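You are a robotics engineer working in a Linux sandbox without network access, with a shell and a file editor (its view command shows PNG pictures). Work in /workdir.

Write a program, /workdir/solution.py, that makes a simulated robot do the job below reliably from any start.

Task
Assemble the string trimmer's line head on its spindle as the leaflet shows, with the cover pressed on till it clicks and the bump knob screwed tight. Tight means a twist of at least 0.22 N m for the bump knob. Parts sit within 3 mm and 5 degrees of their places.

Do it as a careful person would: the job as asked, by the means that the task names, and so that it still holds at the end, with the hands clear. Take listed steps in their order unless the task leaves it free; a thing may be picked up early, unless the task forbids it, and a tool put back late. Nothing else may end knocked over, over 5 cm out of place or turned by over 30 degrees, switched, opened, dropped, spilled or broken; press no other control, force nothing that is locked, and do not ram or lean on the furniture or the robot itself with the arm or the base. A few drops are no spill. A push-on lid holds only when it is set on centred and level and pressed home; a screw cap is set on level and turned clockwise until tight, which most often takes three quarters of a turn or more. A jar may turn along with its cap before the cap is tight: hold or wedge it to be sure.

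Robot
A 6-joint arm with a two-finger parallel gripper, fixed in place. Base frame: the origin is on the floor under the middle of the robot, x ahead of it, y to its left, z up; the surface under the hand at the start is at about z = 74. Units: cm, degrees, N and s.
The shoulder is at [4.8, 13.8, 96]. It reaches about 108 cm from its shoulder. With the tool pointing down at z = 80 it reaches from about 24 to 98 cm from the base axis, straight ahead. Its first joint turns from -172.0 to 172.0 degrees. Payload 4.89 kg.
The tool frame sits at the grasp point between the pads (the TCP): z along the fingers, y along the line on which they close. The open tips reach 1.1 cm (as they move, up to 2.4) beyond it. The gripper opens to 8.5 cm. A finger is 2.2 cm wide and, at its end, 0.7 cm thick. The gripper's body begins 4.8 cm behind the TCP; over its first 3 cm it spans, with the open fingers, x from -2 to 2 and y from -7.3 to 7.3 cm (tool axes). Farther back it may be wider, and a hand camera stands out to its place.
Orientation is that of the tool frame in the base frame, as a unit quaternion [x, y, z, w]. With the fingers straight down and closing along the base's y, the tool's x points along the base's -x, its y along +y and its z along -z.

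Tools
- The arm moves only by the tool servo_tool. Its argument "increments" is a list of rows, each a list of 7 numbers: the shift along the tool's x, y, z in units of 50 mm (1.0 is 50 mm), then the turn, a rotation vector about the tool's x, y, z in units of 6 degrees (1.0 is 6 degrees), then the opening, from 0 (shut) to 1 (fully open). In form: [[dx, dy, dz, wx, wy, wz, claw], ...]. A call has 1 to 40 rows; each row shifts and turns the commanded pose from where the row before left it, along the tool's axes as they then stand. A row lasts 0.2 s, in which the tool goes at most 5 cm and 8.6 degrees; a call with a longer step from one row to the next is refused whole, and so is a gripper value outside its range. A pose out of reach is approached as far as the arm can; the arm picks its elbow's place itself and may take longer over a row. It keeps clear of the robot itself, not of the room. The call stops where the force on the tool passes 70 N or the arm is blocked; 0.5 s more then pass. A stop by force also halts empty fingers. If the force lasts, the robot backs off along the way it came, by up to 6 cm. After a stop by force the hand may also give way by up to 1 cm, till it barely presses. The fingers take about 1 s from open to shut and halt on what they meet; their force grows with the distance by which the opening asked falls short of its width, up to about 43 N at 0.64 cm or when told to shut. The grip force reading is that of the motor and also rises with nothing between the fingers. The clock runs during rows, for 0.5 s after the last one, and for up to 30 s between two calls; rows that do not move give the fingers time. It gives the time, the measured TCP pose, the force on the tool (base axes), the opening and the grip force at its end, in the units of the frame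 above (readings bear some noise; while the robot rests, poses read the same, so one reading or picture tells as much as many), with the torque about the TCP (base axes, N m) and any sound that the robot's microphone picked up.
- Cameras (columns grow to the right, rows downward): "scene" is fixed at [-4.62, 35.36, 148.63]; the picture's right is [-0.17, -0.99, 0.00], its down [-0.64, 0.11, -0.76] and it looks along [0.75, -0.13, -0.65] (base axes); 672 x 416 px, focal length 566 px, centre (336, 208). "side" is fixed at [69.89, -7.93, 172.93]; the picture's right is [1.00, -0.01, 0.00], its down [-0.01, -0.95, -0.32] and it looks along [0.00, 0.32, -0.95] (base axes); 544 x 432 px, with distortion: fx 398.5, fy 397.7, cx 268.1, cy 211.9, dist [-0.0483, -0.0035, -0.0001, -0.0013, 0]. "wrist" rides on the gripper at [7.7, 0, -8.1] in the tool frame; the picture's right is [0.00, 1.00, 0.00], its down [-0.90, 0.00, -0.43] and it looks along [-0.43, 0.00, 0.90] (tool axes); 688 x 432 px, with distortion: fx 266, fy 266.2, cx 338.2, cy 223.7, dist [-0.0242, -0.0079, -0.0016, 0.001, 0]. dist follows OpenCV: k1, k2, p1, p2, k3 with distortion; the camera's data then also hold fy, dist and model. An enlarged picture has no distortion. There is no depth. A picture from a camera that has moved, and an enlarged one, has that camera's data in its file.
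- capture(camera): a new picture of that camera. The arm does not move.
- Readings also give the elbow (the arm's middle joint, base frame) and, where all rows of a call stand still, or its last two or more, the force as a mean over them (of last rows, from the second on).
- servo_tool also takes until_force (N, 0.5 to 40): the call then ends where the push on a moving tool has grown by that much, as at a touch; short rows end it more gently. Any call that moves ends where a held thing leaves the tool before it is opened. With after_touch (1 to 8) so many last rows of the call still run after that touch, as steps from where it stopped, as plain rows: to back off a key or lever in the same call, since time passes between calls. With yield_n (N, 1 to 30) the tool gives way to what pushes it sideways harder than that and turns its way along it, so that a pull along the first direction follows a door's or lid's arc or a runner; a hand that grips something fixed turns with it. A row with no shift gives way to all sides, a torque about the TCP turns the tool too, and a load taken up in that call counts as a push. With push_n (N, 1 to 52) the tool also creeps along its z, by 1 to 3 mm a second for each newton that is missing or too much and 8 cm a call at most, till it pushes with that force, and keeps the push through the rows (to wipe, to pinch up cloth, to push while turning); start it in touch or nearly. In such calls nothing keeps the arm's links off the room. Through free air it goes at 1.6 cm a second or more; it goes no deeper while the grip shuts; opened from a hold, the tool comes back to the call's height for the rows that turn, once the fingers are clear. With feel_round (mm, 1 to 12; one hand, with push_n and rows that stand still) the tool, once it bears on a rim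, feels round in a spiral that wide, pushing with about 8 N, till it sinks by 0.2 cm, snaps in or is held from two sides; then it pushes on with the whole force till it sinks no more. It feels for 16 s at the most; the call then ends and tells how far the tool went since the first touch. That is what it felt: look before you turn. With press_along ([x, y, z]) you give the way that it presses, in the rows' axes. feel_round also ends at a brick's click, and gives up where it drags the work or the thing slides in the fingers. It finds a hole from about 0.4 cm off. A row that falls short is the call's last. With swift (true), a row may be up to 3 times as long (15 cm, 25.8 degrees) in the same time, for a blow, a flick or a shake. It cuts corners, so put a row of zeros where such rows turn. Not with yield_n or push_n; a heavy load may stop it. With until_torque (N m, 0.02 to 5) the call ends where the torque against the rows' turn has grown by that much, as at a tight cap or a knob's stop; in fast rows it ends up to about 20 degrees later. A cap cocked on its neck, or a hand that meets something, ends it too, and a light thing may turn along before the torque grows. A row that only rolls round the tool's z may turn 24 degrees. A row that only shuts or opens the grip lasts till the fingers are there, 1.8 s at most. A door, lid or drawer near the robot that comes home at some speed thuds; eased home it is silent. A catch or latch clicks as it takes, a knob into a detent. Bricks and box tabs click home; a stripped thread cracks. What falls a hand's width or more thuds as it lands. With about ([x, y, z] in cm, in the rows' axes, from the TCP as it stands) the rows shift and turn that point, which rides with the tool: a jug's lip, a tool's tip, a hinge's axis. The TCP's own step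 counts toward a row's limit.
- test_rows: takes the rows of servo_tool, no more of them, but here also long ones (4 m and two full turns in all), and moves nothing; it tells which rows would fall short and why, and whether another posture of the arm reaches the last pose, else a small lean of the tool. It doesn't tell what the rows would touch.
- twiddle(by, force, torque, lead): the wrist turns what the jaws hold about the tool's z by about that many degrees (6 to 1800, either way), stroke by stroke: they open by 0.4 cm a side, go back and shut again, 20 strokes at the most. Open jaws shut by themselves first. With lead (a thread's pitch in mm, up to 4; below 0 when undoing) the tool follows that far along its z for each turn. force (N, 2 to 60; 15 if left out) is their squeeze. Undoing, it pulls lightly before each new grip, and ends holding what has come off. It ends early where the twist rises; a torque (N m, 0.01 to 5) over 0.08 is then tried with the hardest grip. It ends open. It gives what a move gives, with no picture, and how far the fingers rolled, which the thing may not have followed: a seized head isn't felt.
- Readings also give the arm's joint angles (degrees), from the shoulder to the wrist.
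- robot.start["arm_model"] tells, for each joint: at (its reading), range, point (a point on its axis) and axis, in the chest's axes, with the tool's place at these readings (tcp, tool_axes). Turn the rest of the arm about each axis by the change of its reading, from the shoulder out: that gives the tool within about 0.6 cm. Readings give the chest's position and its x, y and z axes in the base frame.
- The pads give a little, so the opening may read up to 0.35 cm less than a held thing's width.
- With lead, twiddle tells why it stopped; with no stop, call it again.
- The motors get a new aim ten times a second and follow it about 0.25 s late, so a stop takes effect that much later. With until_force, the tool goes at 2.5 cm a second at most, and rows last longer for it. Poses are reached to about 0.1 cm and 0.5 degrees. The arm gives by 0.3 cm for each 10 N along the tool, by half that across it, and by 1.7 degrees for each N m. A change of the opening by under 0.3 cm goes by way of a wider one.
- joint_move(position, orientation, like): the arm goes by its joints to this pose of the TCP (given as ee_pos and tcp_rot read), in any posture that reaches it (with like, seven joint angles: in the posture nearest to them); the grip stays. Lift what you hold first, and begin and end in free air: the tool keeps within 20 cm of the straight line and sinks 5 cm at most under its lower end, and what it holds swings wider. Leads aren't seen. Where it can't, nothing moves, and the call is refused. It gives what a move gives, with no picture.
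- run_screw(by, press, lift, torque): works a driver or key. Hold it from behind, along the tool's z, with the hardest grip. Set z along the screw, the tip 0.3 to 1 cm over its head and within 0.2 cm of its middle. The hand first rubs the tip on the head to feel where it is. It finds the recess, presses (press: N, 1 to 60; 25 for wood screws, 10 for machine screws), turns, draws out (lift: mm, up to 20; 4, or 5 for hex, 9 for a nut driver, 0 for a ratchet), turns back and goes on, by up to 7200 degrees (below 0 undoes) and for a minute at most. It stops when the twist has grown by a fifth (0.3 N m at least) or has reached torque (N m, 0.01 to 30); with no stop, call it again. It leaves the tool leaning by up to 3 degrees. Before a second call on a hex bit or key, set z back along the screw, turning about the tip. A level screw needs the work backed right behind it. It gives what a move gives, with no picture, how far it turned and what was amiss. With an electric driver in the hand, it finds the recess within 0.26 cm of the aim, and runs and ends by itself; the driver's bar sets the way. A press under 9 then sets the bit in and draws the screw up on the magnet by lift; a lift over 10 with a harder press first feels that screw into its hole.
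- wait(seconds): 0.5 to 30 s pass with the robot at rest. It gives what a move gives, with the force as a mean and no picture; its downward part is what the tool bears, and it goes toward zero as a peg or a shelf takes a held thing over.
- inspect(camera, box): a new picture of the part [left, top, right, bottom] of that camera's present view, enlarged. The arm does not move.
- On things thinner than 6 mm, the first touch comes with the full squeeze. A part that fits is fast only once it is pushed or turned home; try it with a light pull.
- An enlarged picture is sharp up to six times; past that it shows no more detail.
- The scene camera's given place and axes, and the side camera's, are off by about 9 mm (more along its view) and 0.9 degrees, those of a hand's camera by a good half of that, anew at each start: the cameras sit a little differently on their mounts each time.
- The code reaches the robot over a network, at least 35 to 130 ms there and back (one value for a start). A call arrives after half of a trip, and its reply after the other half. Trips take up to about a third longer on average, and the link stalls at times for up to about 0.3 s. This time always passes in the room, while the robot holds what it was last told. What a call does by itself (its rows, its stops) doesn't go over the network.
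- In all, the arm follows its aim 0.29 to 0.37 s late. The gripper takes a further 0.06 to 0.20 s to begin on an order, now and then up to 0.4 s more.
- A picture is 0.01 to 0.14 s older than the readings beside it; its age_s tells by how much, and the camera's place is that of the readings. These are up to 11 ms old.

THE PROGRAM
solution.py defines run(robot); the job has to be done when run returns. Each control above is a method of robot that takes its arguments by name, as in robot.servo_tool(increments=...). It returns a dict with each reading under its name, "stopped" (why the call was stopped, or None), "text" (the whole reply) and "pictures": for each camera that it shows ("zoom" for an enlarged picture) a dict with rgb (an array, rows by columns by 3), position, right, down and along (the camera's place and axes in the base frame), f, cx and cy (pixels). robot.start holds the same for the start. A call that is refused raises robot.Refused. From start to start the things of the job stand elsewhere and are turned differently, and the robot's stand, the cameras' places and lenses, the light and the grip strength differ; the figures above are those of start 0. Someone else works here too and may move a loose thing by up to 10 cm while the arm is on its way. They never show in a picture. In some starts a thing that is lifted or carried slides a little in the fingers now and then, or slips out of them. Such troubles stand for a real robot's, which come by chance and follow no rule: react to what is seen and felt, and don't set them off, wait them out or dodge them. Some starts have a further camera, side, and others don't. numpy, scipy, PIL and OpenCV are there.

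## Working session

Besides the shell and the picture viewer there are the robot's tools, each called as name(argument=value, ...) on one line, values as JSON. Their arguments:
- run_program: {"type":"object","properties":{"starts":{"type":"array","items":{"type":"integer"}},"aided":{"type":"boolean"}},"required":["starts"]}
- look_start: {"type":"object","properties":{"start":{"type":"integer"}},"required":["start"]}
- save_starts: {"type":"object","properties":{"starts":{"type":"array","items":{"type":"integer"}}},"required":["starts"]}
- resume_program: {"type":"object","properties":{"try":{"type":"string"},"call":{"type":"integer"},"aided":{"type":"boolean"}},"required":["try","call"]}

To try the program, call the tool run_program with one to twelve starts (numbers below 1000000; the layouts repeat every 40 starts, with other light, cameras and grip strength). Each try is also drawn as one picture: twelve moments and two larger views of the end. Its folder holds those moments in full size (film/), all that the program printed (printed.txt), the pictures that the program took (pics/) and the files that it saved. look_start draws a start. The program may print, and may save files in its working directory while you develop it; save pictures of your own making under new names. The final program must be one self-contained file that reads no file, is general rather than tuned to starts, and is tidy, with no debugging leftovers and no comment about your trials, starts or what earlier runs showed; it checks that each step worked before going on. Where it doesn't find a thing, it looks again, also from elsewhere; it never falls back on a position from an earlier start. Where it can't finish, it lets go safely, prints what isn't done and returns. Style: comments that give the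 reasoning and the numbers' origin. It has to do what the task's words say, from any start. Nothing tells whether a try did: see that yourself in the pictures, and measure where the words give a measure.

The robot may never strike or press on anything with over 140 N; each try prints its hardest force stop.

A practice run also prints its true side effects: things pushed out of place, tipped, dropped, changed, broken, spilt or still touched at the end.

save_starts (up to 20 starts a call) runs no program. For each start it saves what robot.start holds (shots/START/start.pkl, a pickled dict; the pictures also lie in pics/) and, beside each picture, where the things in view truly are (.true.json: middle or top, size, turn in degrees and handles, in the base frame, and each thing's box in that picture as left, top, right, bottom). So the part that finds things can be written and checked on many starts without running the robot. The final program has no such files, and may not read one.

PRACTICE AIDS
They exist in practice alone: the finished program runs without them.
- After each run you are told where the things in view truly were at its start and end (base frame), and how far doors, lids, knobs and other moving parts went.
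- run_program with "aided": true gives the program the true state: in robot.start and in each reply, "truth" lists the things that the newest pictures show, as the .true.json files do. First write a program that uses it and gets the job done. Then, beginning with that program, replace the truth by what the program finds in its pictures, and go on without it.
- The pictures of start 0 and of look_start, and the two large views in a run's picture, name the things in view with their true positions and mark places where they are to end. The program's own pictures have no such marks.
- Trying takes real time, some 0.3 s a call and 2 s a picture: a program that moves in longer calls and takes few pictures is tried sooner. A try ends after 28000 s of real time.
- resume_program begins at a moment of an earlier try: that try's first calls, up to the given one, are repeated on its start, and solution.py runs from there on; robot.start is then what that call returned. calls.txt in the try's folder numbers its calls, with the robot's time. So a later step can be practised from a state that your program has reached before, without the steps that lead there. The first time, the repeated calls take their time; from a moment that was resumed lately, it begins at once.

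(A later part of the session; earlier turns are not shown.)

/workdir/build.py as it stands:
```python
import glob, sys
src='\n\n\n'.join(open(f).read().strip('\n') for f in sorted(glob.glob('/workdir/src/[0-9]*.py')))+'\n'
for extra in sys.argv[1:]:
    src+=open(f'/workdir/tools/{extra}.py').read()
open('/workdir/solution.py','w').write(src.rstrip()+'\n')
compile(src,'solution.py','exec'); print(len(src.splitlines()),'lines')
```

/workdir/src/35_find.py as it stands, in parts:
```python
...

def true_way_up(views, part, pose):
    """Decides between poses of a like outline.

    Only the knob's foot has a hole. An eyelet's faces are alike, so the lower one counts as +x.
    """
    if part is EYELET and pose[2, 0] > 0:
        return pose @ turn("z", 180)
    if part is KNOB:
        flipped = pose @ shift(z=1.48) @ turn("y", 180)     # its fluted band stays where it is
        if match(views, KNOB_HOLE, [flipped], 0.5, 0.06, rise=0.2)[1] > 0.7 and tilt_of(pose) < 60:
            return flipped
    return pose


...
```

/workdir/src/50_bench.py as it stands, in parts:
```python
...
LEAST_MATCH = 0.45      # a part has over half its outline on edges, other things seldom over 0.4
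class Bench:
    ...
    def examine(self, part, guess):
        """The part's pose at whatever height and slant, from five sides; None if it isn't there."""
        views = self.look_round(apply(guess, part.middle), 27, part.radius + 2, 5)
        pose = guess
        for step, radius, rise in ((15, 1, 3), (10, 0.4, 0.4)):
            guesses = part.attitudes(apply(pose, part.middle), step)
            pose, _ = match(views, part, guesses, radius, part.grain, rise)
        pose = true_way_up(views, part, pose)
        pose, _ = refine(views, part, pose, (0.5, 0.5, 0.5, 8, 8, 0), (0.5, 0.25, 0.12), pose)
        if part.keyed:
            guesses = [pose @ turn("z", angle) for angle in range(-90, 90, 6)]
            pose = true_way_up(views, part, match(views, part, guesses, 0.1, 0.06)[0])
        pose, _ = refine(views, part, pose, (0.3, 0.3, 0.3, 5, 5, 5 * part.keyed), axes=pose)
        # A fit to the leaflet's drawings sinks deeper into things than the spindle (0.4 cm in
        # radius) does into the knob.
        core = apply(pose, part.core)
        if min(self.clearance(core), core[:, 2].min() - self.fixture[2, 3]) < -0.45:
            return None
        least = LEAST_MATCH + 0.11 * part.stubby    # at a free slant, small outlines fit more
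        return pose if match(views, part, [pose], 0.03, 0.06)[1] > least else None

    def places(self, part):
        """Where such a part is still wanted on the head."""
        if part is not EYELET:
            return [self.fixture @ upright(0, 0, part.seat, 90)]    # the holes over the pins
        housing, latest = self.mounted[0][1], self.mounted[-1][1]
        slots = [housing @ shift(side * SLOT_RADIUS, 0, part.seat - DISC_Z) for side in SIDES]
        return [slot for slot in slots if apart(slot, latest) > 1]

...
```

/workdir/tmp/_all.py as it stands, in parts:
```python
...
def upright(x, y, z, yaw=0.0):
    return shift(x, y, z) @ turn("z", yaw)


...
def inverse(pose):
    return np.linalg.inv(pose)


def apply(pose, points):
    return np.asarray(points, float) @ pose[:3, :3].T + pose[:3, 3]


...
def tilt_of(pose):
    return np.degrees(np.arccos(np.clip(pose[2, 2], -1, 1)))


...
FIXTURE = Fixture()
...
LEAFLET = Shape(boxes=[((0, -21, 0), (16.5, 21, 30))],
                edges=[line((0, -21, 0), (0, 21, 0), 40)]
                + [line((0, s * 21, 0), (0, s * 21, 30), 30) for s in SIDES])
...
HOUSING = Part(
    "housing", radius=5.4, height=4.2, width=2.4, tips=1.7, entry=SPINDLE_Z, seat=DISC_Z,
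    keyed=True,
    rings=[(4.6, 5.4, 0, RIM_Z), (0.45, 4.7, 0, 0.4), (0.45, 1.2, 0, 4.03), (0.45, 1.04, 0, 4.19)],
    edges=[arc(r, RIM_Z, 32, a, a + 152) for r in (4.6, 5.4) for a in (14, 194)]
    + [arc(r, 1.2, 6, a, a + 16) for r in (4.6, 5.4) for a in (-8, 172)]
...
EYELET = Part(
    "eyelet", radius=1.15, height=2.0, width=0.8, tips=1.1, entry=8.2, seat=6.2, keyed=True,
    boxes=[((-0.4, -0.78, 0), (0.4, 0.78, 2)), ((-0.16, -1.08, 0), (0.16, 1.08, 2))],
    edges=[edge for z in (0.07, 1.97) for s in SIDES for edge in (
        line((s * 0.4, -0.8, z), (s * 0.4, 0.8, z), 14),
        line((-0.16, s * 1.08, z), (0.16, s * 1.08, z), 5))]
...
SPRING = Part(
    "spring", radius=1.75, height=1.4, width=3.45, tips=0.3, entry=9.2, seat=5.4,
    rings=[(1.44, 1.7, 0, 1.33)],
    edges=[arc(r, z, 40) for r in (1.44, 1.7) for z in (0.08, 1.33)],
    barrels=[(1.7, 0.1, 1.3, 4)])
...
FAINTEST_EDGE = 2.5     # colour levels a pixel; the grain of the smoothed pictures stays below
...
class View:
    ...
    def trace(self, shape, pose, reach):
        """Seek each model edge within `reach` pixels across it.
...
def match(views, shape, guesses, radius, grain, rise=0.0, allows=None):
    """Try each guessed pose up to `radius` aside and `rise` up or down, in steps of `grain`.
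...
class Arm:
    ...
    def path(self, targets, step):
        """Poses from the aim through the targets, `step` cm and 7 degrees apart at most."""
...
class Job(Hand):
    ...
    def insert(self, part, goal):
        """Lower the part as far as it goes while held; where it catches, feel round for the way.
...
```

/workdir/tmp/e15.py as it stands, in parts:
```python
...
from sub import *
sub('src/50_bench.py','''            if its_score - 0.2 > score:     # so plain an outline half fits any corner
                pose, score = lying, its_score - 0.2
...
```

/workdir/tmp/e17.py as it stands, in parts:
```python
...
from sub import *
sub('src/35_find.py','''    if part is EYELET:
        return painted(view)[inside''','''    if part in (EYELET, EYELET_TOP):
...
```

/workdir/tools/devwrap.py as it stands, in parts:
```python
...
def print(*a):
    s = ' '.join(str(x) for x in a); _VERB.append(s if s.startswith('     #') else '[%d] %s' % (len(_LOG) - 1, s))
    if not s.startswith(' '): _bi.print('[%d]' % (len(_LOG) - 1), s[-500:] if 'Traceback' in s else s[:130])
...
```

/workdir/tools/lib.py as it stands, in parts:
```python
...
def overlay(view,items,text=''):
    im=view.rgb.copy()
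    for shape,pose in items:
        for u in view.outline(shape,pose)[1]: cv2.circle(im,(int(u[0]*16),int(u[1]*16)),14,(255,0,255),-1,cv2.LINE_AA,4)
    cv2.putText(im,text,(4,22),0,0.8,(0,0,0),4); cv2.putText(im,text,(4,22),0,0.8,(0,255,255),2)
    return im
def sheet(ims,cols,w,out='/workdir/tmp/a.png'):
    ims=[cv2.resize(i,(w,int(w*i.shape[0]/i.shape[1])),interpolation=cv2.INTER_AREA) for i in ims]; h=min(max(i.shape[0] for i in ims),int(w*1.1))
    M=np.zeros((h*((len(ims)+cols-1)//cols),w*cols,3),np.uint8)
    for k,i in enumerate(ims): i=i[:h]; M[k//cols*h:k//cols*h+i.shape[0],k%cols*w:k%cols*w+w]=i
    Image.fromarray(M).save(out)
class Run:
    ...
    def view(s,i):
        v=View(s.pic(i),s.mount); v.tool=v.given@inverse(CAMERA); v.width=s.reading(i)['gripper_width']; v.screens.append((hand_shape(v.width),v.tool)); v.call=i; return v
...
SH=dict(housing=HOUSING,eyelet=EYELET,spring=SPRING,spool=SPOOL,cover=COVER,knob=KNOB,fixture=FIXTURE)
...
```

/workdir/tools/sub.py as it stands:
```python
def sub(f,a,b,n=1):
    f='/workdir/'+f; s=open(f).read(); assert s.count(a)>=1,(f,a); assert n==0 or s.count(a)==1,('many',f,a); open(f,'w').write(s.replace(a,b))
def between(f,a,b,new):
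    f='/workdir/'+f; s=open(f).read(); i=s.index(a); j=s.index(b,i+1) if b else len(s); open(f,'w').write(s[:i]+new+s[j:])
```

View /workdir/tmp/a.png

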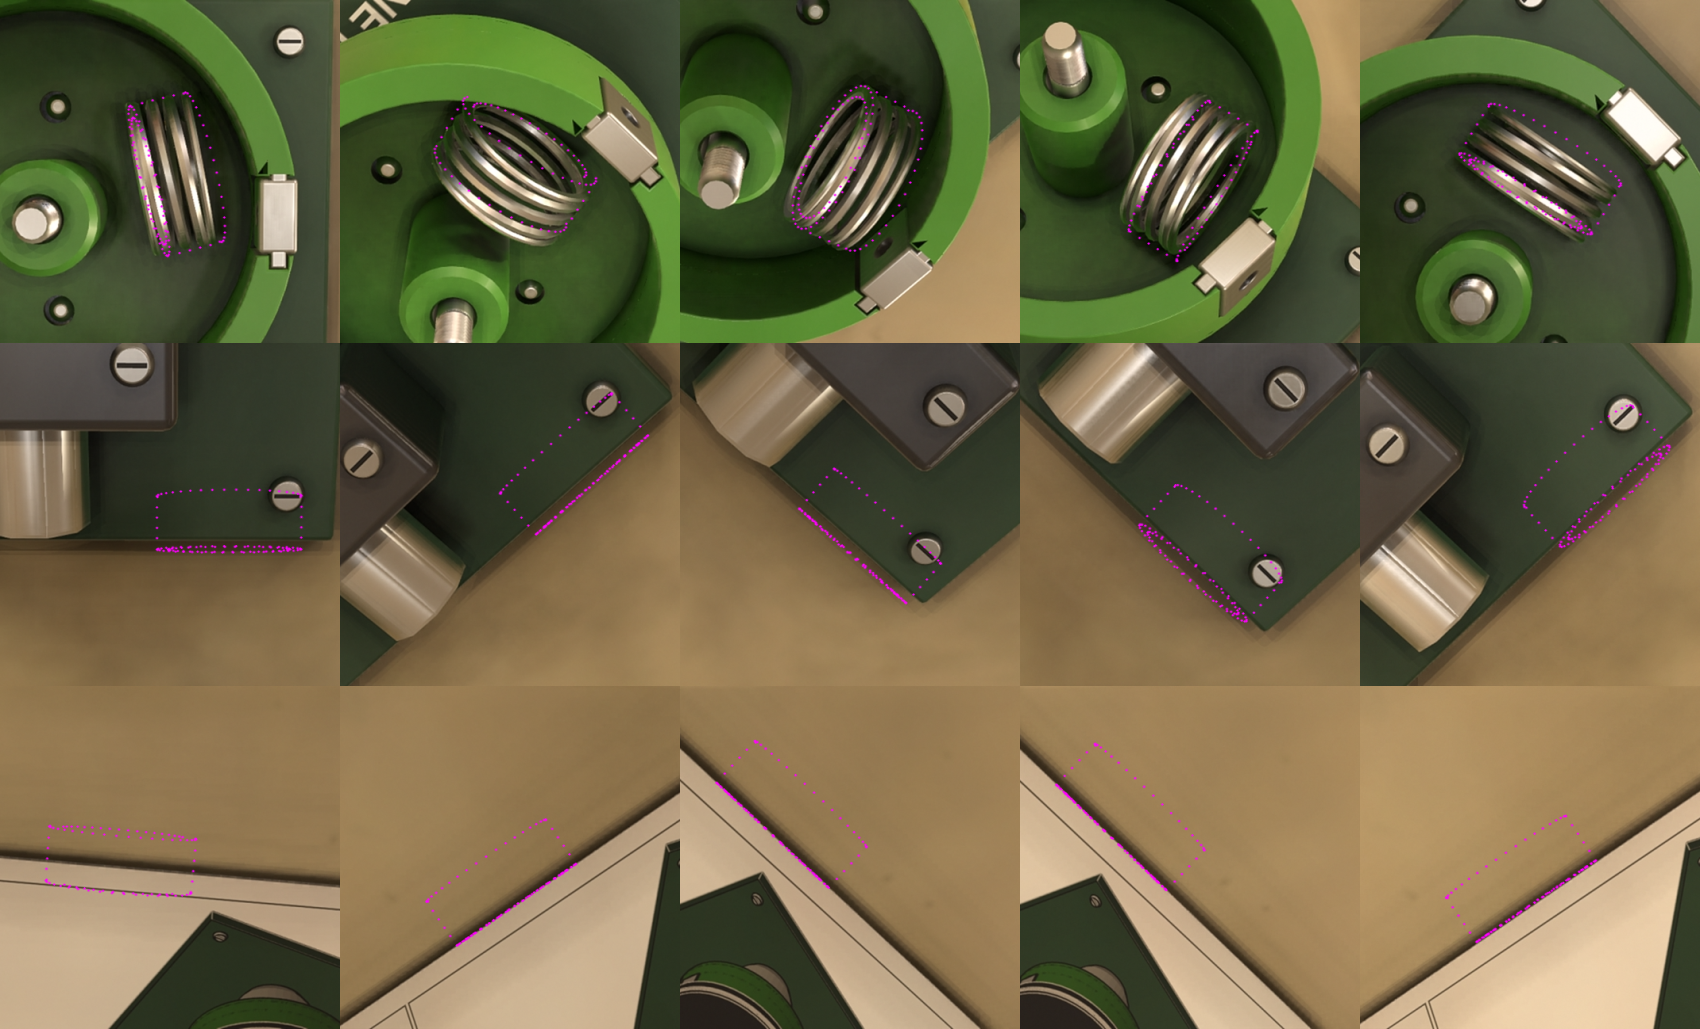

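```bash
cd /workdir; cat > tools/t_ex2.py <<'E'
import sys; sys.path.insert(0,'/workdir/tools')
from lib import *
for d in sorted(glob.glob('/workdir/runs/030_start56')+glob.glob('/workdir/runs/04[2-9]*')+glob.glob('/workdir/runs/05*')):
    if not os.path.exists(d+'/log.pkl'): continue
    try: r=Run(d)
    except Exception as e: continue
    ev=r.ev
    L=[e for e in ev if e['kind']=='leaflet']
    if not L or len(L[0]['furniture'])<2: continue
    fix,leaf=L[0]['furniture']
    for i,e in enumerate(ev):
        if e['kind']=='match' and e['where'][-1]=='examine' and (i+1==len(ev) or ev[i+1].get('calls')!=e['calls']) and e['shape'] in SH:
            part=SH[e['shape']]
            if e['score']>0.44 and e['score']<0.78:
                sp=[]
                for c in e['calls']:
                    v=r.view(c); v.screens+=[(FIXTURE,fix),(LEAFLET,leaf)]+[(HOUSING,fix@upright(0,0,5,90))]*(part is not HOUSING)
                    _,n,_,s=v.trace(part,e['pose'],3); n=n[s>FAINTEST_EDGE]; sp.append(np.linalg.eigvalsh(n.T@n))
                a,b=np.sum(sp,0)
                print(d[-12:],e['shape'],'%.2f'%e['score'],'%.2f'%(a/b),apply(inverse(fix)@e['pose'],part.middle).round(1),round(tilt_of(e['pose'])))
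E
python tools/t_ex2.py | sort -k2,3 | cut -c1-120
```

```text
042_start132 cover 0.44 0.86 [-0.1  0.   8.7] 12
042_start132 cover 0.51 0.92 [0.1 0.1 7.9] 20
053_start242 cover 0.57 0.97 [  0.1 -18.9   0.8] 1
055_start246 cover 0.61 0.41 [-1.8 -6.8  5.7] 62
042_start132 cover 0.67 0.91 [-0.1 -0.2  9.6] 9
042_start134 cover 0.75 0.88 [  4.  -12.2   1.4] 4
042_start132 cover 0.76 0.94 [-0.   0.1  8.7] 0
042_start132 cover 0.77 0.95 [0.  0.1 8.7] 0
043_start133 eyelet 0.44 0.62 [8.  0.  4.2] 57
049_start220 eyelet 0.44 0.12 [7.3 0.1 6.4] 73
053_start240 eyelet 0.44 0.13 [14.3  5.5  0.4] 90
053_start240 eyelet 0.45 0.24 [ 7.3 -0.2  6.2] 72
049_start220 eyelet 0.46 0.28 [-0.4 -5.1  7.9] 9
042_start133 eyelet 0.47 0.12 [  5.8 -11.1   0.2] 59
043_start133 eyelet 0.47 0.07 [ 8.1 -6.2  0.3] 94
049_start224 eyelet 0.48 0.27 [12.9 -6.3  0.5] 90
052_start226 eyelet 0.48 0.81 [-1.3 -4.3  5.3] 39
042_start133 eyelet 0.49 0.08 [ 8.2 -6.2  0.2] 95
049_start220 eyelet 0.49 0.56 [12.8  0.2  3.2] 96
053_start240 eyelet 0.49 0.39 [12.3 -0.   5.1] 104
042_start133 eyelet 0.50 0.06 [ 7.8 -6.2  0.3] 94
053_start240 eyelet 0.50 0.06 [21.  -1.7  2.1] 16
053_start240 eyelet 0.51 0.03 [ -3.5 -48.8   3.8] 19
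053_start240 eyelet 0.54 0.26 [12.7  0.5  4.5] 70
053_start240 eyelet 0.56 0.59 [14.3 -6.2  0.3] 86
049_start224 eyelet 0.58 0.01 [ 23.3 -12.4  -0.2] 20
049_start224 eyelet 0.58 0.03 [ 23.2 -12.1   0.1] 19
053_start240 eyelet 0.58 0.16 [14.3 -5.9  0.3] 83
053_start240 eyelet 0.58 0.42 [ 0.2 -2.1  6.6] 90
053_start240 eyelet 0.59 0.41 [ 0.3 -2.2  6.5] 91
049_start220 eyelet 0.60 0.29 [23.8  3.1  1.3] 77
049_start225 eyelet 0.60 0.30 [22.5 -2.7  1.5] 103
049_start220 eyelet 0.64 0.31 [24.   1.2  1.6] 74
049_start226 eyelet 0.70 0.45 [4.9 7.6 1. ] 1
/047_start22 eyelet 0.71 0.68 [-3.7  7.7  0.8] 57
/048_start22 eyelet 0.72 0.69 [-3.7  7.7  0.8] 57
/047_start22 eyelet 0.73 0.69 [-3.7  7.7  0.8] 57
042_start133 eyelet 0.73 0.43 [-0.2 -3.4  6.4] 0
049_start225 eyelet 0.73 0.66 [-0.9  7.7  0.8] 58
042_start133 eyelet 0.74 0.34 [-0.2 -3.3  6.4] 0
042_start133 eyelet 0.74 0.35 [-0.2 -3.3  6.4] 0
042_start133 eyelet 0.74 0.39 [-0.2 -3.3  6.4] 1
043_start133 eyelet 0.74 0.34 [-0.2 -3.3  6.4] 0
042_start133 eyelet 0.75 0.34 [-0.2 -3.3  6.4] 0
050_start220 eyelet 0.75 0.40 [-0.1 -5.1  8.7] 41
042_start134 eyelet 0.76 0.53 [-6.3 -5.7  1. ] 2
051_start225 eyelet 0.76 0.48 [ 0.2 -5.   8.7] 34
042_start132 eyelet 0.77 0.64 [-9.3 12.6  0.4] 89
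053_start243 eyelet 0.77 0.61 [-4.9 16.1  0.3] 88
053_start246 eyelet 0.77 0.65 [ 0.  14.9  0.4] 90
053_start246 eyelet 0.78 0.67 [2.3 1.2 5.8] 87
053_start247 eyelet 0.78 0.78 [-2.5  2.   5.7] 91
053_start243 spool 0.45 0.86 [ -2.9 -20.8   2.7] 9
042_start131 spool 0.46 0.72 [-10.8 -16.9   4.2] 37
042_start131 spool 0.47 0.74 [-10.8 -16.9   4.2] 36
053_start244 spring 0.44 0.11 [12.9 -2.3  5.3] 72
053_start244 spring 0.45 0.10 [-5.1 -1.3  2. ] 90
054_start244 spring 0.45 0.15 [-4.9 -1.4  4.3] 90
053_start244 spring 0.46 0.04 [14.2 -3.   1.4] 69
054_start244 spring 0.46 0.11 [-5.1 -4.5  2.2] 90
053_start244 spring 0.47 0.08 [-5.1 -3.7  2.3] 89
053_start244 spring 0.47 0.08 [-5.2 -1.3  2.2] 90
053_start244 spring 0.50 0.11 [10.6 53.4  1.2] 93
054_start244 spring 0.50 0.12 [-5.1 -0.   2.1] 90
053_start244 spring 0.51 0.13 [10.5 44.6  1.4] 91
053_start244 spring 0.52 0.12 [10.5 44.6  1.5] 91
053_start244 spring 0.53 0.12 [10.5 44.6  1.3] 91
053_start244 spring 0.53 0.12 [10.5 44.6  1.4] 92
054_start244 spring 0.54 0.26 [-0.9  2.8  7. ] 82
054_start244 spring 0.58 0.04 [14.3  4.4  1.3] 70
054_start244 spring 0.66 0.01 [23.9  8.3  5.1] 63
/030_start56 spring 0.67 0.18 [ 0.7 -1.9  7. ] 89
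```

```bash
cd /workdir; python - <<'E'
import sys; sys.path.insert(0,'/workdir/tools')
from sub import *
sub('src/35_find.py','def true_way_up','''def roundness(views, part, pose):
    """How evenly the edges found on the outline face all ways: 0 for a line, 1 for a circle."""
    spread = np.zeros(2)
    for view in views:
        _, normals, _, strength = view.trace(part, pose, 3)
        normals = normals[strength > FAINTEST_EDGE]
        spread += np.linalg.eigvalsh(normals.T @ normals)
    return spread[0] / max(spread[1], 1)


def true_way_up''')
between('src/50_bench.py','        least = LEAST_MATCH + 0.11','\n    def places','''        # Even edge-on a real ring has a roundness of 0.2, unlike a fit to the plate's edge.
        _, score = match(views, part, [pose], 0.03, 0.06)
        score *= min(1, roundness(views, part, pose) / 0.2)
        # At a free slant outlines fit more things, most of all the eyelet's small one.
        return pose if score > LEAST_MATCH + (0.11 if part is EYELET else 0.04) else None
''')
E
python build.py devwrap resume
```

```text
1670 lines
```

resume_program(try="053_start244", call=126)

```text
start 244: the program ran to its end; ended at 5366 s after 2377 calls; force stops 0; side effects: lh spring is still touched; picture: runs/056_start244/film.png
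truly, at the start (base frame, cm): line head housing middle [4.6, 69.7, 76.1], turned -167.0 degrees; line eyelet middle [25.4, 80.8, 75.0], turned 54.0 degrees; line eyelet middle [1.0, 52.1, 75.0], turned 13.0 degrees; feed spring middle [21.0, 75.7, 74.7], turned -109.0 degrees; wound line spool middle [73.8, 61.8, 76.0], turned 129.0 degrees; spool cover middle [63.4, 78.3, 75.0], turned 45.0 degrees; bump knob middle [32.3, 59.2, 75.1], turned 139.0 degrees; throttle cable guide middle [-6.4, 62.1, 74.9], turned 5.0 degrees; stop switch middle [-14.2, 63.4, 74.9], turned -30.0 degrees; vibration damper middle [-7.5, 70.5, 74.9], turned 0.0 degrees
truly, at the end (base frame, cm): line head housing middle [39.0, 68.0, 81.1], turned -180.0 degrees; line eyelet middle [34.0, 68.0, 81.2], turned 0.0 degrees; line eyelet middle [44.1, 68.0, 81.2], turned 0.0 degrees; feed spring middle [4.6, 78.9, 75.7], turned -92.0 degrees; wound line spool middle [73.8, 61.8, 76.0], turned 129.0 degrees; spool cover middle [63.4, 78.3, 75.0], turned 45.0 degrees; bump knob middle [32.3, 59.2, 75.1], turned 139.0 degrees; handle thumb screw middle [-6.8, 80.0, 76.3], turned 0.0 degrees; screw block middle [-10.0, 80.0, 75.3], turned 0.0 degrees; vibration damper middle [-7.5, 70.5, 74.9], turned 0.0 degrees; handle thumb screw middle [-13.2, 80.0, 76.3], turned 0.0 degrees; throttle cable guide middle [-6.4, 62.1, 74.9], turned 5.0 degrees; vibration damper middle [-14.5, 70.5, 74.9], turned 0.0 degrees; stop switch middle [-14.2, 63.4, 74.9], turned -30.0 degrees; leaflet middle [38.4, 103.9, 87.3], turned -6.0 degrees
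truly, parts that move: left bar clamp release button slides from 0 (shut) to 5 (open) mm: -0 at the start, -0 to -0 on the way, -0 at the end; left bar clamp sliding jaw slides from 200 (shut) to -100 (open) mm: -0 at the start, -0 to -0 on the way, -0 at the end
[165] examine spring [-1.   2.8  7.3] t80 -> [-0.8  2.6  7.1] t91 [0.54, 0.56, 0.95, 0.77, 0.64]
[616] Trying again: there is no room on the bench for the spring
[1056] Gave up: there is no room on the bench for the spring. Not done: spring, spool, cover, knob.
[2376] cpu 591.2 calls 2377 time 5365.8
```

resume_program(try="053_start247", call=133)

```text
start 247: the program ran to its end; ended at 848 s after 343 calls; force stops 0; side effects: none; picture: runs/057_start247/film.png
truly, at the start (base frame, cm): line head housing middle [59.0, 27.8, 76.1], turned -87.0 degrees; line eyelet middle [50.5, 39.6, 75.0], turned -109.0 degrees; line eyelet middle [46.5, 51.7, 75.0], turned 50.0 degrees; feed spring middle [76.5, 41.7, 74.7], turned -141.0 degrees; wound line spool middle [87.7, -2.5, 76.0], turned -44.0 degrees; spool cover middle [86.5, 15.0, 75.0], turned -143.0 degrees; bump knob middle [76.2, 8.0, 75.1], turned -9.0 degrees; throttle cable guide middle [39.3, 55.5, 74.9], turned -40.0 degrees; vibration damper middle [44.5, 62.2, 74.9], turned -45.0 degrees; stop switch middle [34.7, 62.0, 74.9], turned -75.0 degrees; vibration damper middle [39.6, 67.2, 74.9], turned -45.0 degrees; handle thumb screw middle [51.7, 68.5, 76.3], turned -45.0 degrees; handle thumb screw middle [47.2, 73.0, 76.3], turned -45.0 degrees; screw block middle [49.5, 70.7, 75.3], turned -45.0 degrees
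truly, at the end (base frame, cm): line head housing middle [75.7, 27.6, 81.6], turned -10.0 degrees; line eyelet middle [73.0, 25.6, 80.3], turned 135.0 degrees; line eyelet middle [70.8, 28.5, 81.6], turned 170.0 degrees; feed spring middle [76.5, 41.7, 74.7], turned -141.0 degrees; wound line spool middle [87.7, -2.5, 76.0], turned -44.0 degrees; spool cover middle [86.5, 15.0, 75.0], turned -143.0 degrees; bump knob middle [76.2, 8.0, 75.1], turned -9.0 degrees; leaflet middle [101.3, 42.5, 87.3], turned -59.0 degrees
truly, parts that move: left bar clamp sliding jaw slides from 200 (shut) to -100 (open) mm: -0 at the start, -0 to -0 on the way, -0 at the end
[164] examine eyelet [-2.5  2.   5.9] t80 -> [-2.5  2.   5.7] t90 [0.76, 0.76, 0.97, 0.79, 0.87, 0.78]
[164] Trying again: the hand cannot get at the eyelet
[327] examine eyelet [-2.5  2.   5.9] t90 -> [-2.5  2.   5.7] t90 [0.73, 0.75, 0.95, 0.77, 0.81, 0.76]
[340] Gave up: the eyelet is stuck on the head. Not done: eyelet, spring, spool, cover, knob.
[342] cpu 271.6 calls 343 time 847.6
```

```bash
cd /workdir; grep -v '   examine' runs/056_start244/verbose.txt | cut -c1-170 | head -24; echo; tail -12 runs/057_start247/verbose.txt | cut -c1-200; python - <<'E'
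import sys; sys.path.insert(0,'/workdir/tools')
from lib import *
r=Run('057_start247')
for i in range(328,342):
    n,k,q=r.log[i]
    if 'ee_pos' in q: print(i,n,apply(inverse(r.fix),q['ee_pos']).round(2),q['gripper_width'],q['wrist_force'],q['ft_torque'])
ims=[overlay(r.view(c),[],str(c)) for c in r.pics if c>=328][:4]
r=Run('056_start244')
for c in [c for c in r.pics if c>=170][:5]:
    es=[e for e in r.ev if e['kind']=='refine' and e['calls']==[c]]
    ims.append(overlay(r.view(c),[(SPRING,max(es,key=lambda e:e['score'])['pose'])],str(c)))
sheet(ims,3,500)
E
```

```text
[1]  FIT spring
[71]    survey 70 calls knob(-9,7) cover(10,-24) spool(-6,-35)
[165] examine spring [-1.   2.8  7.3] t80 -> [-0.8  2.6  7.1] t91 [0.54, 0.56, 0.95, 0.77, 0.64]
[165]    hold lean 36 swing 103 w 3.5 room 0.15 regrips 1
     #169 t544 servo {'until_force': 5} [39.01, 67.78, 83.42] F [-0.2, -0.2, 0.1] w 4.0 {}
     #171 t546 servo {'until_force': 5} [38.12, 67.64, 82.05] F [0.0, 0.2, 0.0] w 4.0 {}
     #176 t552 servo {'until_force': 8} [38.98, 67.79, 83.48] F [-4.7, -1.5, -1.3] w 3.36 {}
[179]    watch spring h5.10 [0. 0. 0.] [-0.  0.  0.] [0.28, 0.29, 0.26, 0.46] 
     #180 t565 servo {'until_force': 3} [23.28, 67.31, 77.59] F [-0.1, 0.1, 0.2] w 3.36 {'stopped': "stopped in row 12: the force on the tool changed by as much as was as
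[183]    watch spring h5.01 [0. 0. 0.] [-0.  0.  0.] [0.3, 0.28, 0.29, 0.41] 
     #184 t572 servo {'until_force': 3} [23.33, 70.43, 77.58] F [0.3, -0.2, 0.5] w 3.36 {'stopped': "stopped in row 12: the force on the tool changed by as much as was as
[187]    watch spring h4.93 [0. 0. 0.] [-0.  0.  0.] [0.3, 0.26, 0.26, 0.39] 
     #188 t582 servo {'until_force': 3} [23.96, 64.88, 77.6] F [-0.2, 0.7, -0.1] w 3.36 {'stopped': "stopped in row 12: the force on the tool changed by as much as was as
     #189 t584 servo {} [23.92, 67.55, 79.66] F [-0.7, 0.1, 0.2] w 3.36 {'out of reach, approached as far as the arm can': 'row 3 (row 3: joint 3 at its end (1 is at the 
[191]    watch spring h5.06 [0. 0. 0.] [-0.  0.  0.] [0.28, 0.32, 0.3, 0.46] 
     #192 t592 servo {'until_force': 3} [23.28, 73.37, 77.58] F [-1.3, 0.2, 0.6] w 3.36 {'stopped': "stopped in row 12: the force on the tool changed by as much as was as
[195]    watch spring h4.98 [0. 0. 0.] [-0.  0.  0.] [0.29, 0.25, 0.31, 0.42] 
     #196 t599 servo {'until_force': 3} [23.24, 76.36, 77.59] F [-0.3, 0.0, 0.6] w 3.36 {'stopped': "stopped in row 12: the force on the tool changed by as much as was as
[199]    watch spring h4.99 [0. 0. 0.] [-0.  0.  0.] [0.24, 0.28, 0.28, 0.44] 
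     #200 t607 servo {'until_force': 3} [20.27, 67.38, 77.59] F [0.4, -0.7, 1.2] w 3.36 {'stopped': "stopped in row 12: the force on the tool changed by as much as was as
[203]    watch spring h4.96 [0. 0. 0.] [-0.  0.  0.] [0.27, 0.28, 0.26, 0.39] 
     #204 t614 servo {'until_force': 3} [20.26, 70.33, 77.57] F [0.9, -0.4, 0.4] w 3.36 {'stopped': "stopped in row 12: the force on the tool changed by as much as was as
[207]    watch spring h5.01 [0. 0. 0.] [-0.  0.  0.] [0.27, 0.29, 0.25, 0.4] 
     #208 t624 servo {'until_force': 3} [21.12, 64.86, 77.61] F [0.1, -0.3, 0.1] w 3.36 {'stopped': "stopped in row 12: the force on the tool changed by as much as was as

[164]    no hold [-2.5  2.   5.7] 90.0
[164] Trying again: the hand cannot get at the eyelet
[164]  FIT eyelet
[253]    survey 89 calls spring(11,9) cover(-1,-17) spool(-13,-30) knob(-14,-14)
[263]    examine eyelet [-0.  -5.   8.2] t0 -> [ 0.3 -4.4  5.5] t83 [0.41, 0.33, 0.01, 0.18, 0.05, 0.02]
[327] examine eyelet [-2.5  2.   5.9] t90 -> [-2.5  2.   5.7] t90 [0.73, 0.75, 0.95, 0.77, 0.81, 0.76]
[327]    hold lean 8 swing -40 w 2.9 room 0.13 regrips 2
     #330 t832 servo {'until_force': 5} [74.11, 27.44, 83.64] F [0.0, -0.8, 0.3] w 3.87 {}
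     #334 t835 servo {'until_force': 5} [73.71, 27.46, 81.95] F [-0.4, 0.0, 0.9] w 3.87 {}
     #338 t840 servo {'until_force': 8} [73.47, 27.43, 83.61] F [-9.4, -3.5, 1.1] w 0.03 {'stopped': "stopped in row 11: the force on the tool changed by as much as was asked; the commanded pose now l
[340] Gave up: the eyelet is stuck on the head. Not done: eyelet, spring, spool, cover, knob.
[342] cpu 271.6 calls 343 time 847.6
328 servo_tool [-0.96  1.07 13.32] 3.87 [-0.5, 0.1, -0.3] [0.05, 0.01, 0.02]
330 servo_tool [-1.29  0.92  9.68] 3.87 [0.0, -0.8, 0.3] [0.0, 0.0, 0.02]
331 servo_tool [-1.36  1.03  9.67] 3.87 [0.1, 0.5, -0.7] [0.0, 0.01, 0.03]
332 servo_tool [-1.41  1.06  9.58] 3.87 [0.4, 0.6, -0.3] [-0.03, 0.0, -0.03]
334 servo_tool [-1.56  1.22  7.99] 3.87 [-0.4, 0.0, 0.9] [0.02, 0.01, 0.02]
336 servo_tool [-1.53  1.14  8.23] 2.01 [2.0, -1.1, 3.5] [-0.05, -0.03, -0.04]
338 servo_tool [-1.75  1.37  9.65] 0.03 [-9.4, -3.5, 1.1] [-0.03, -0.03, -0.04]
339 servo_tool [-1.76  1.39  9.67] 3.19 [0.0, 0.5, 1.2] [0.04, -0.02, 0.01]
340 servo_tool [-0.79  0.93 14.74] 3.19 [-0.2, 0.6, -0.4] [0.03, 0.01, 0.02]
341 servo_tool [ 0.02  0.67 18.65] 3.19 [-0.2, 0.6, 0.4] [0.02, 0.03, -0.03]Traceback (most recent call last):
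  File "<stdin>", line 11, in <module>
ValueError: max() iterable argument is empty
```

View /workdir/tmp/a.png

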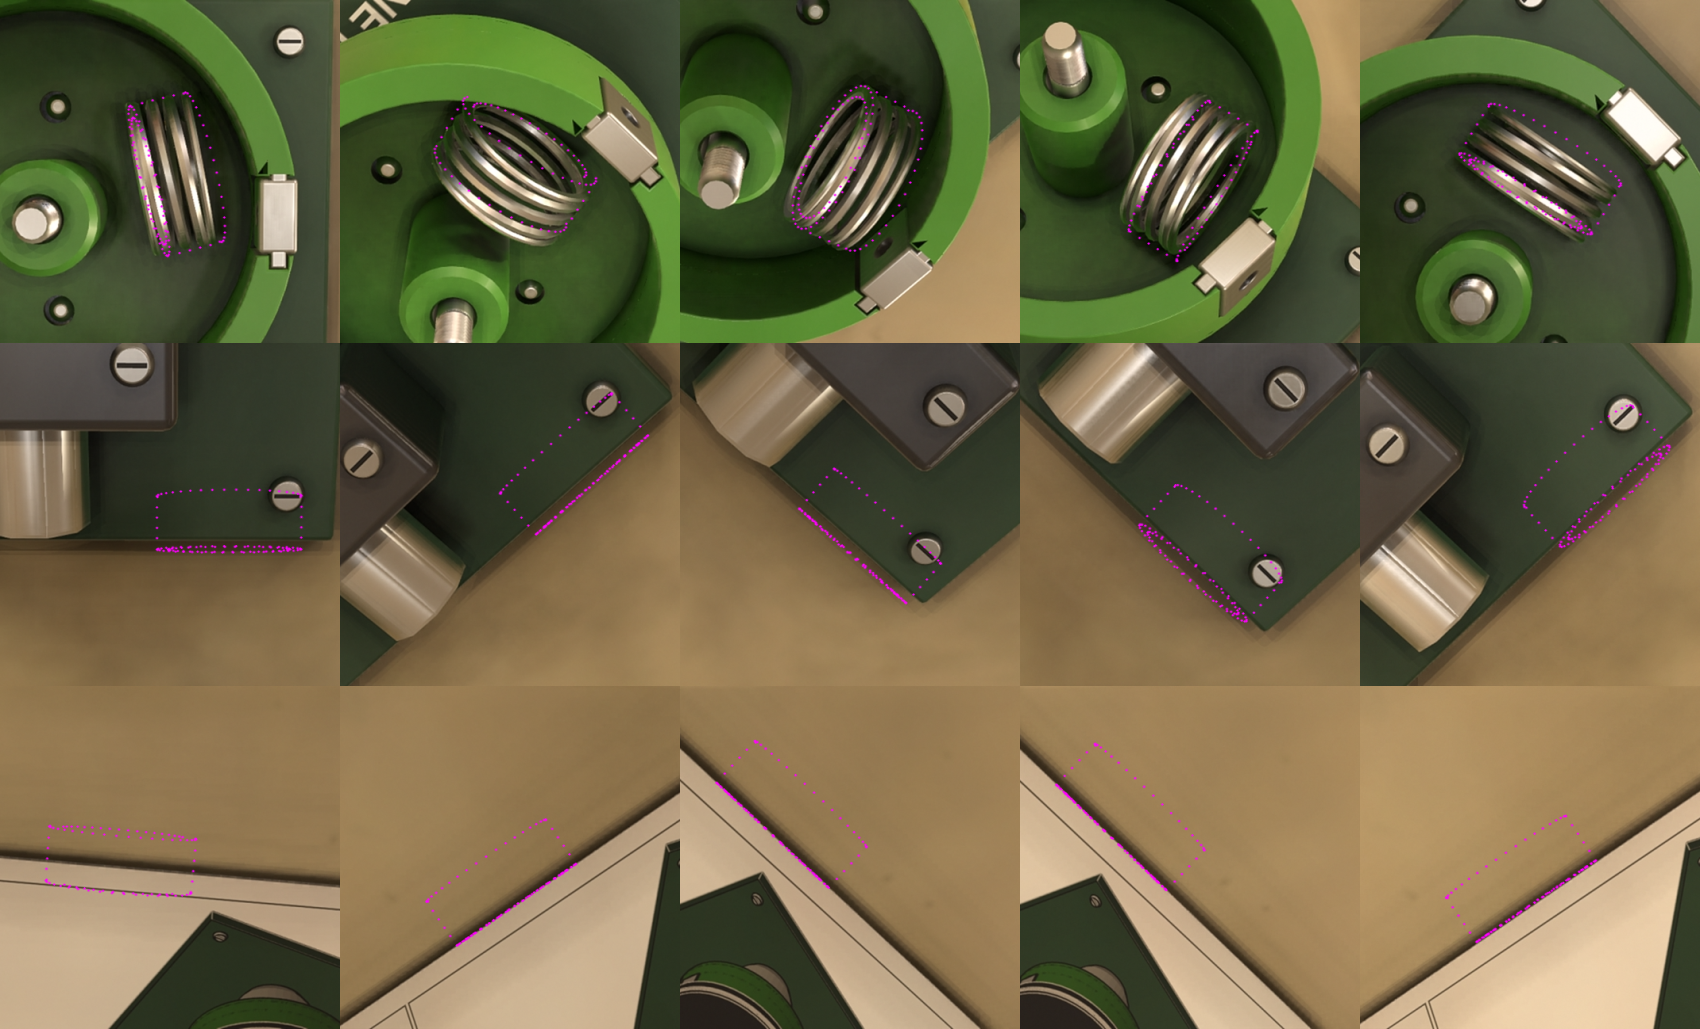

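```bash
cd /workdir; python - <<'E'
import sys; sys.path.insert(0,'/workdir/tools')
from lib import *
r=Run('057_start247')
ims=[overlay(r.view(c),[],str(c)) for c in r.pics if c>=328][:4]
r=Run('056_start244')
ims+=[overlay(r.view(c),[],str(c)) for c in r.pics if c>=167][:5]
sheet(ims,3,500)
E
```

```text
(no output)
```

View /workdir/tmp/a.png

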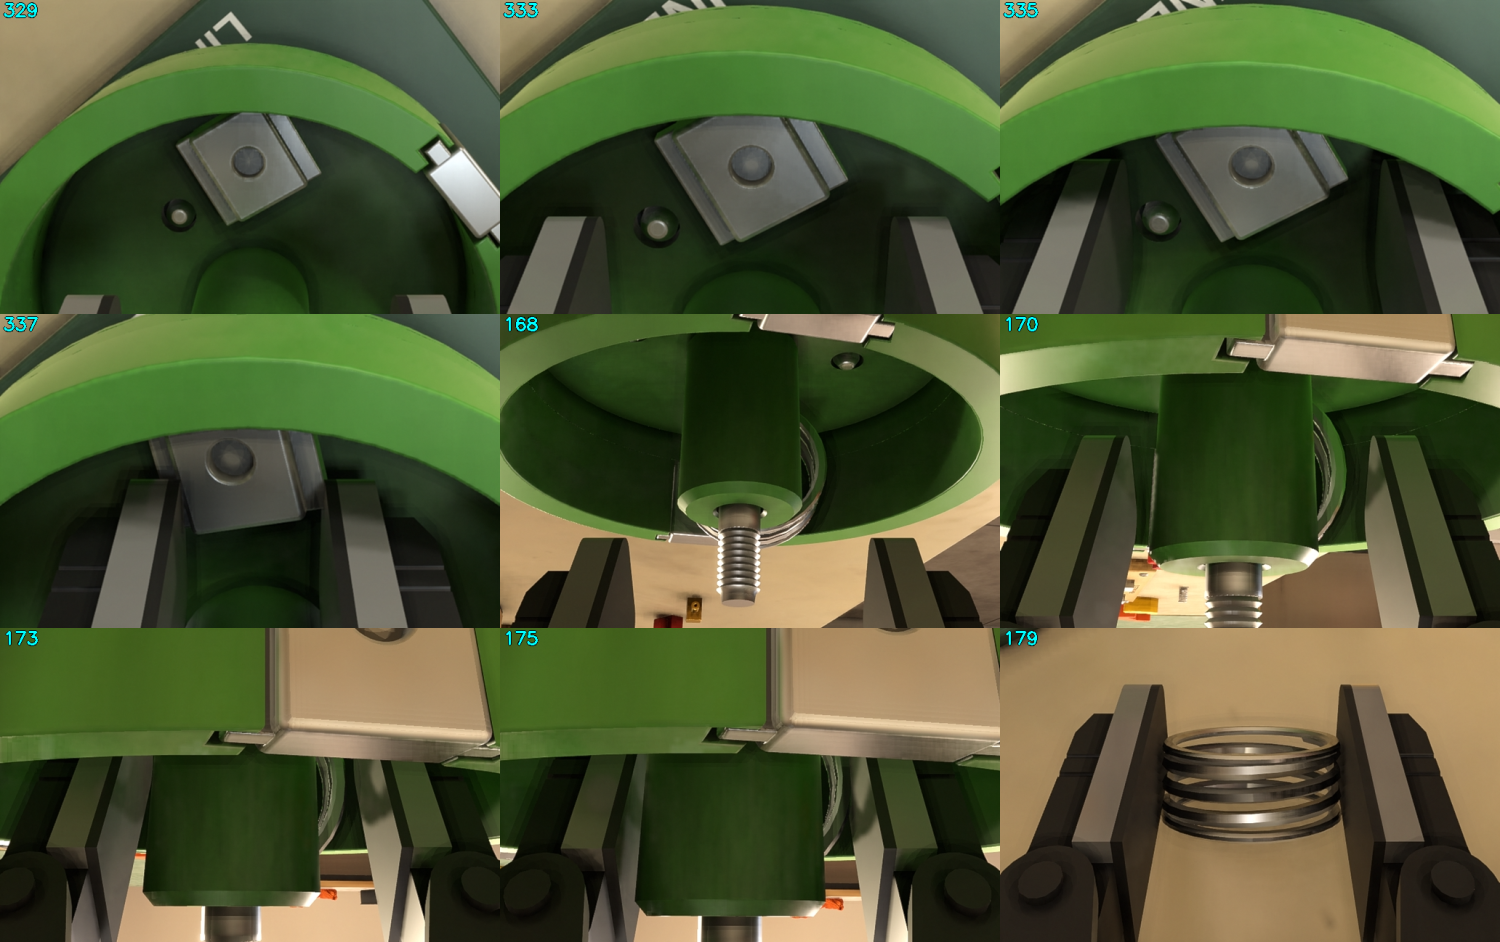

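```bash
cd /workdir; for r in 052_start226 053_start242 053_start246; do grep -A6 'hold.*regrips 2' runs/$r/verbose.txt | grep "hold\|until_force': 8" | cut -c1-130; done
```

```text
[142]    hold lean 8 swing 77 w 2.6 room 0.22 regrips 2
     #152 t474 servo {'until_force': 8} [35.64, 57.57, 83.98] F [3.2, 2.1, -1.3] w 1.86 {}
[368]    hold lean 1 swing 45 w 2.0 room 0.15 regrips 2
     #377 t698 servo {'until_force': 8} [65.02, 21.7, 83.89] F [0.4, -0.3, 0.5] w 1.96 {}
[258]    hold lean 8 swing 28 w 2.5 room 0.14 regrips 2
     #267 t523 servo {'until_force': 8} [27.9, 59.61, 84.02] F [0.1, 0.2, 0.4] w 2.0 {}
[284]    hold lean 0 swing 29 w 2.2 room 2.38 regrips 2
[299]    hold lean 37 swing 0 w 2.2 room 4.17 regrips 1
```

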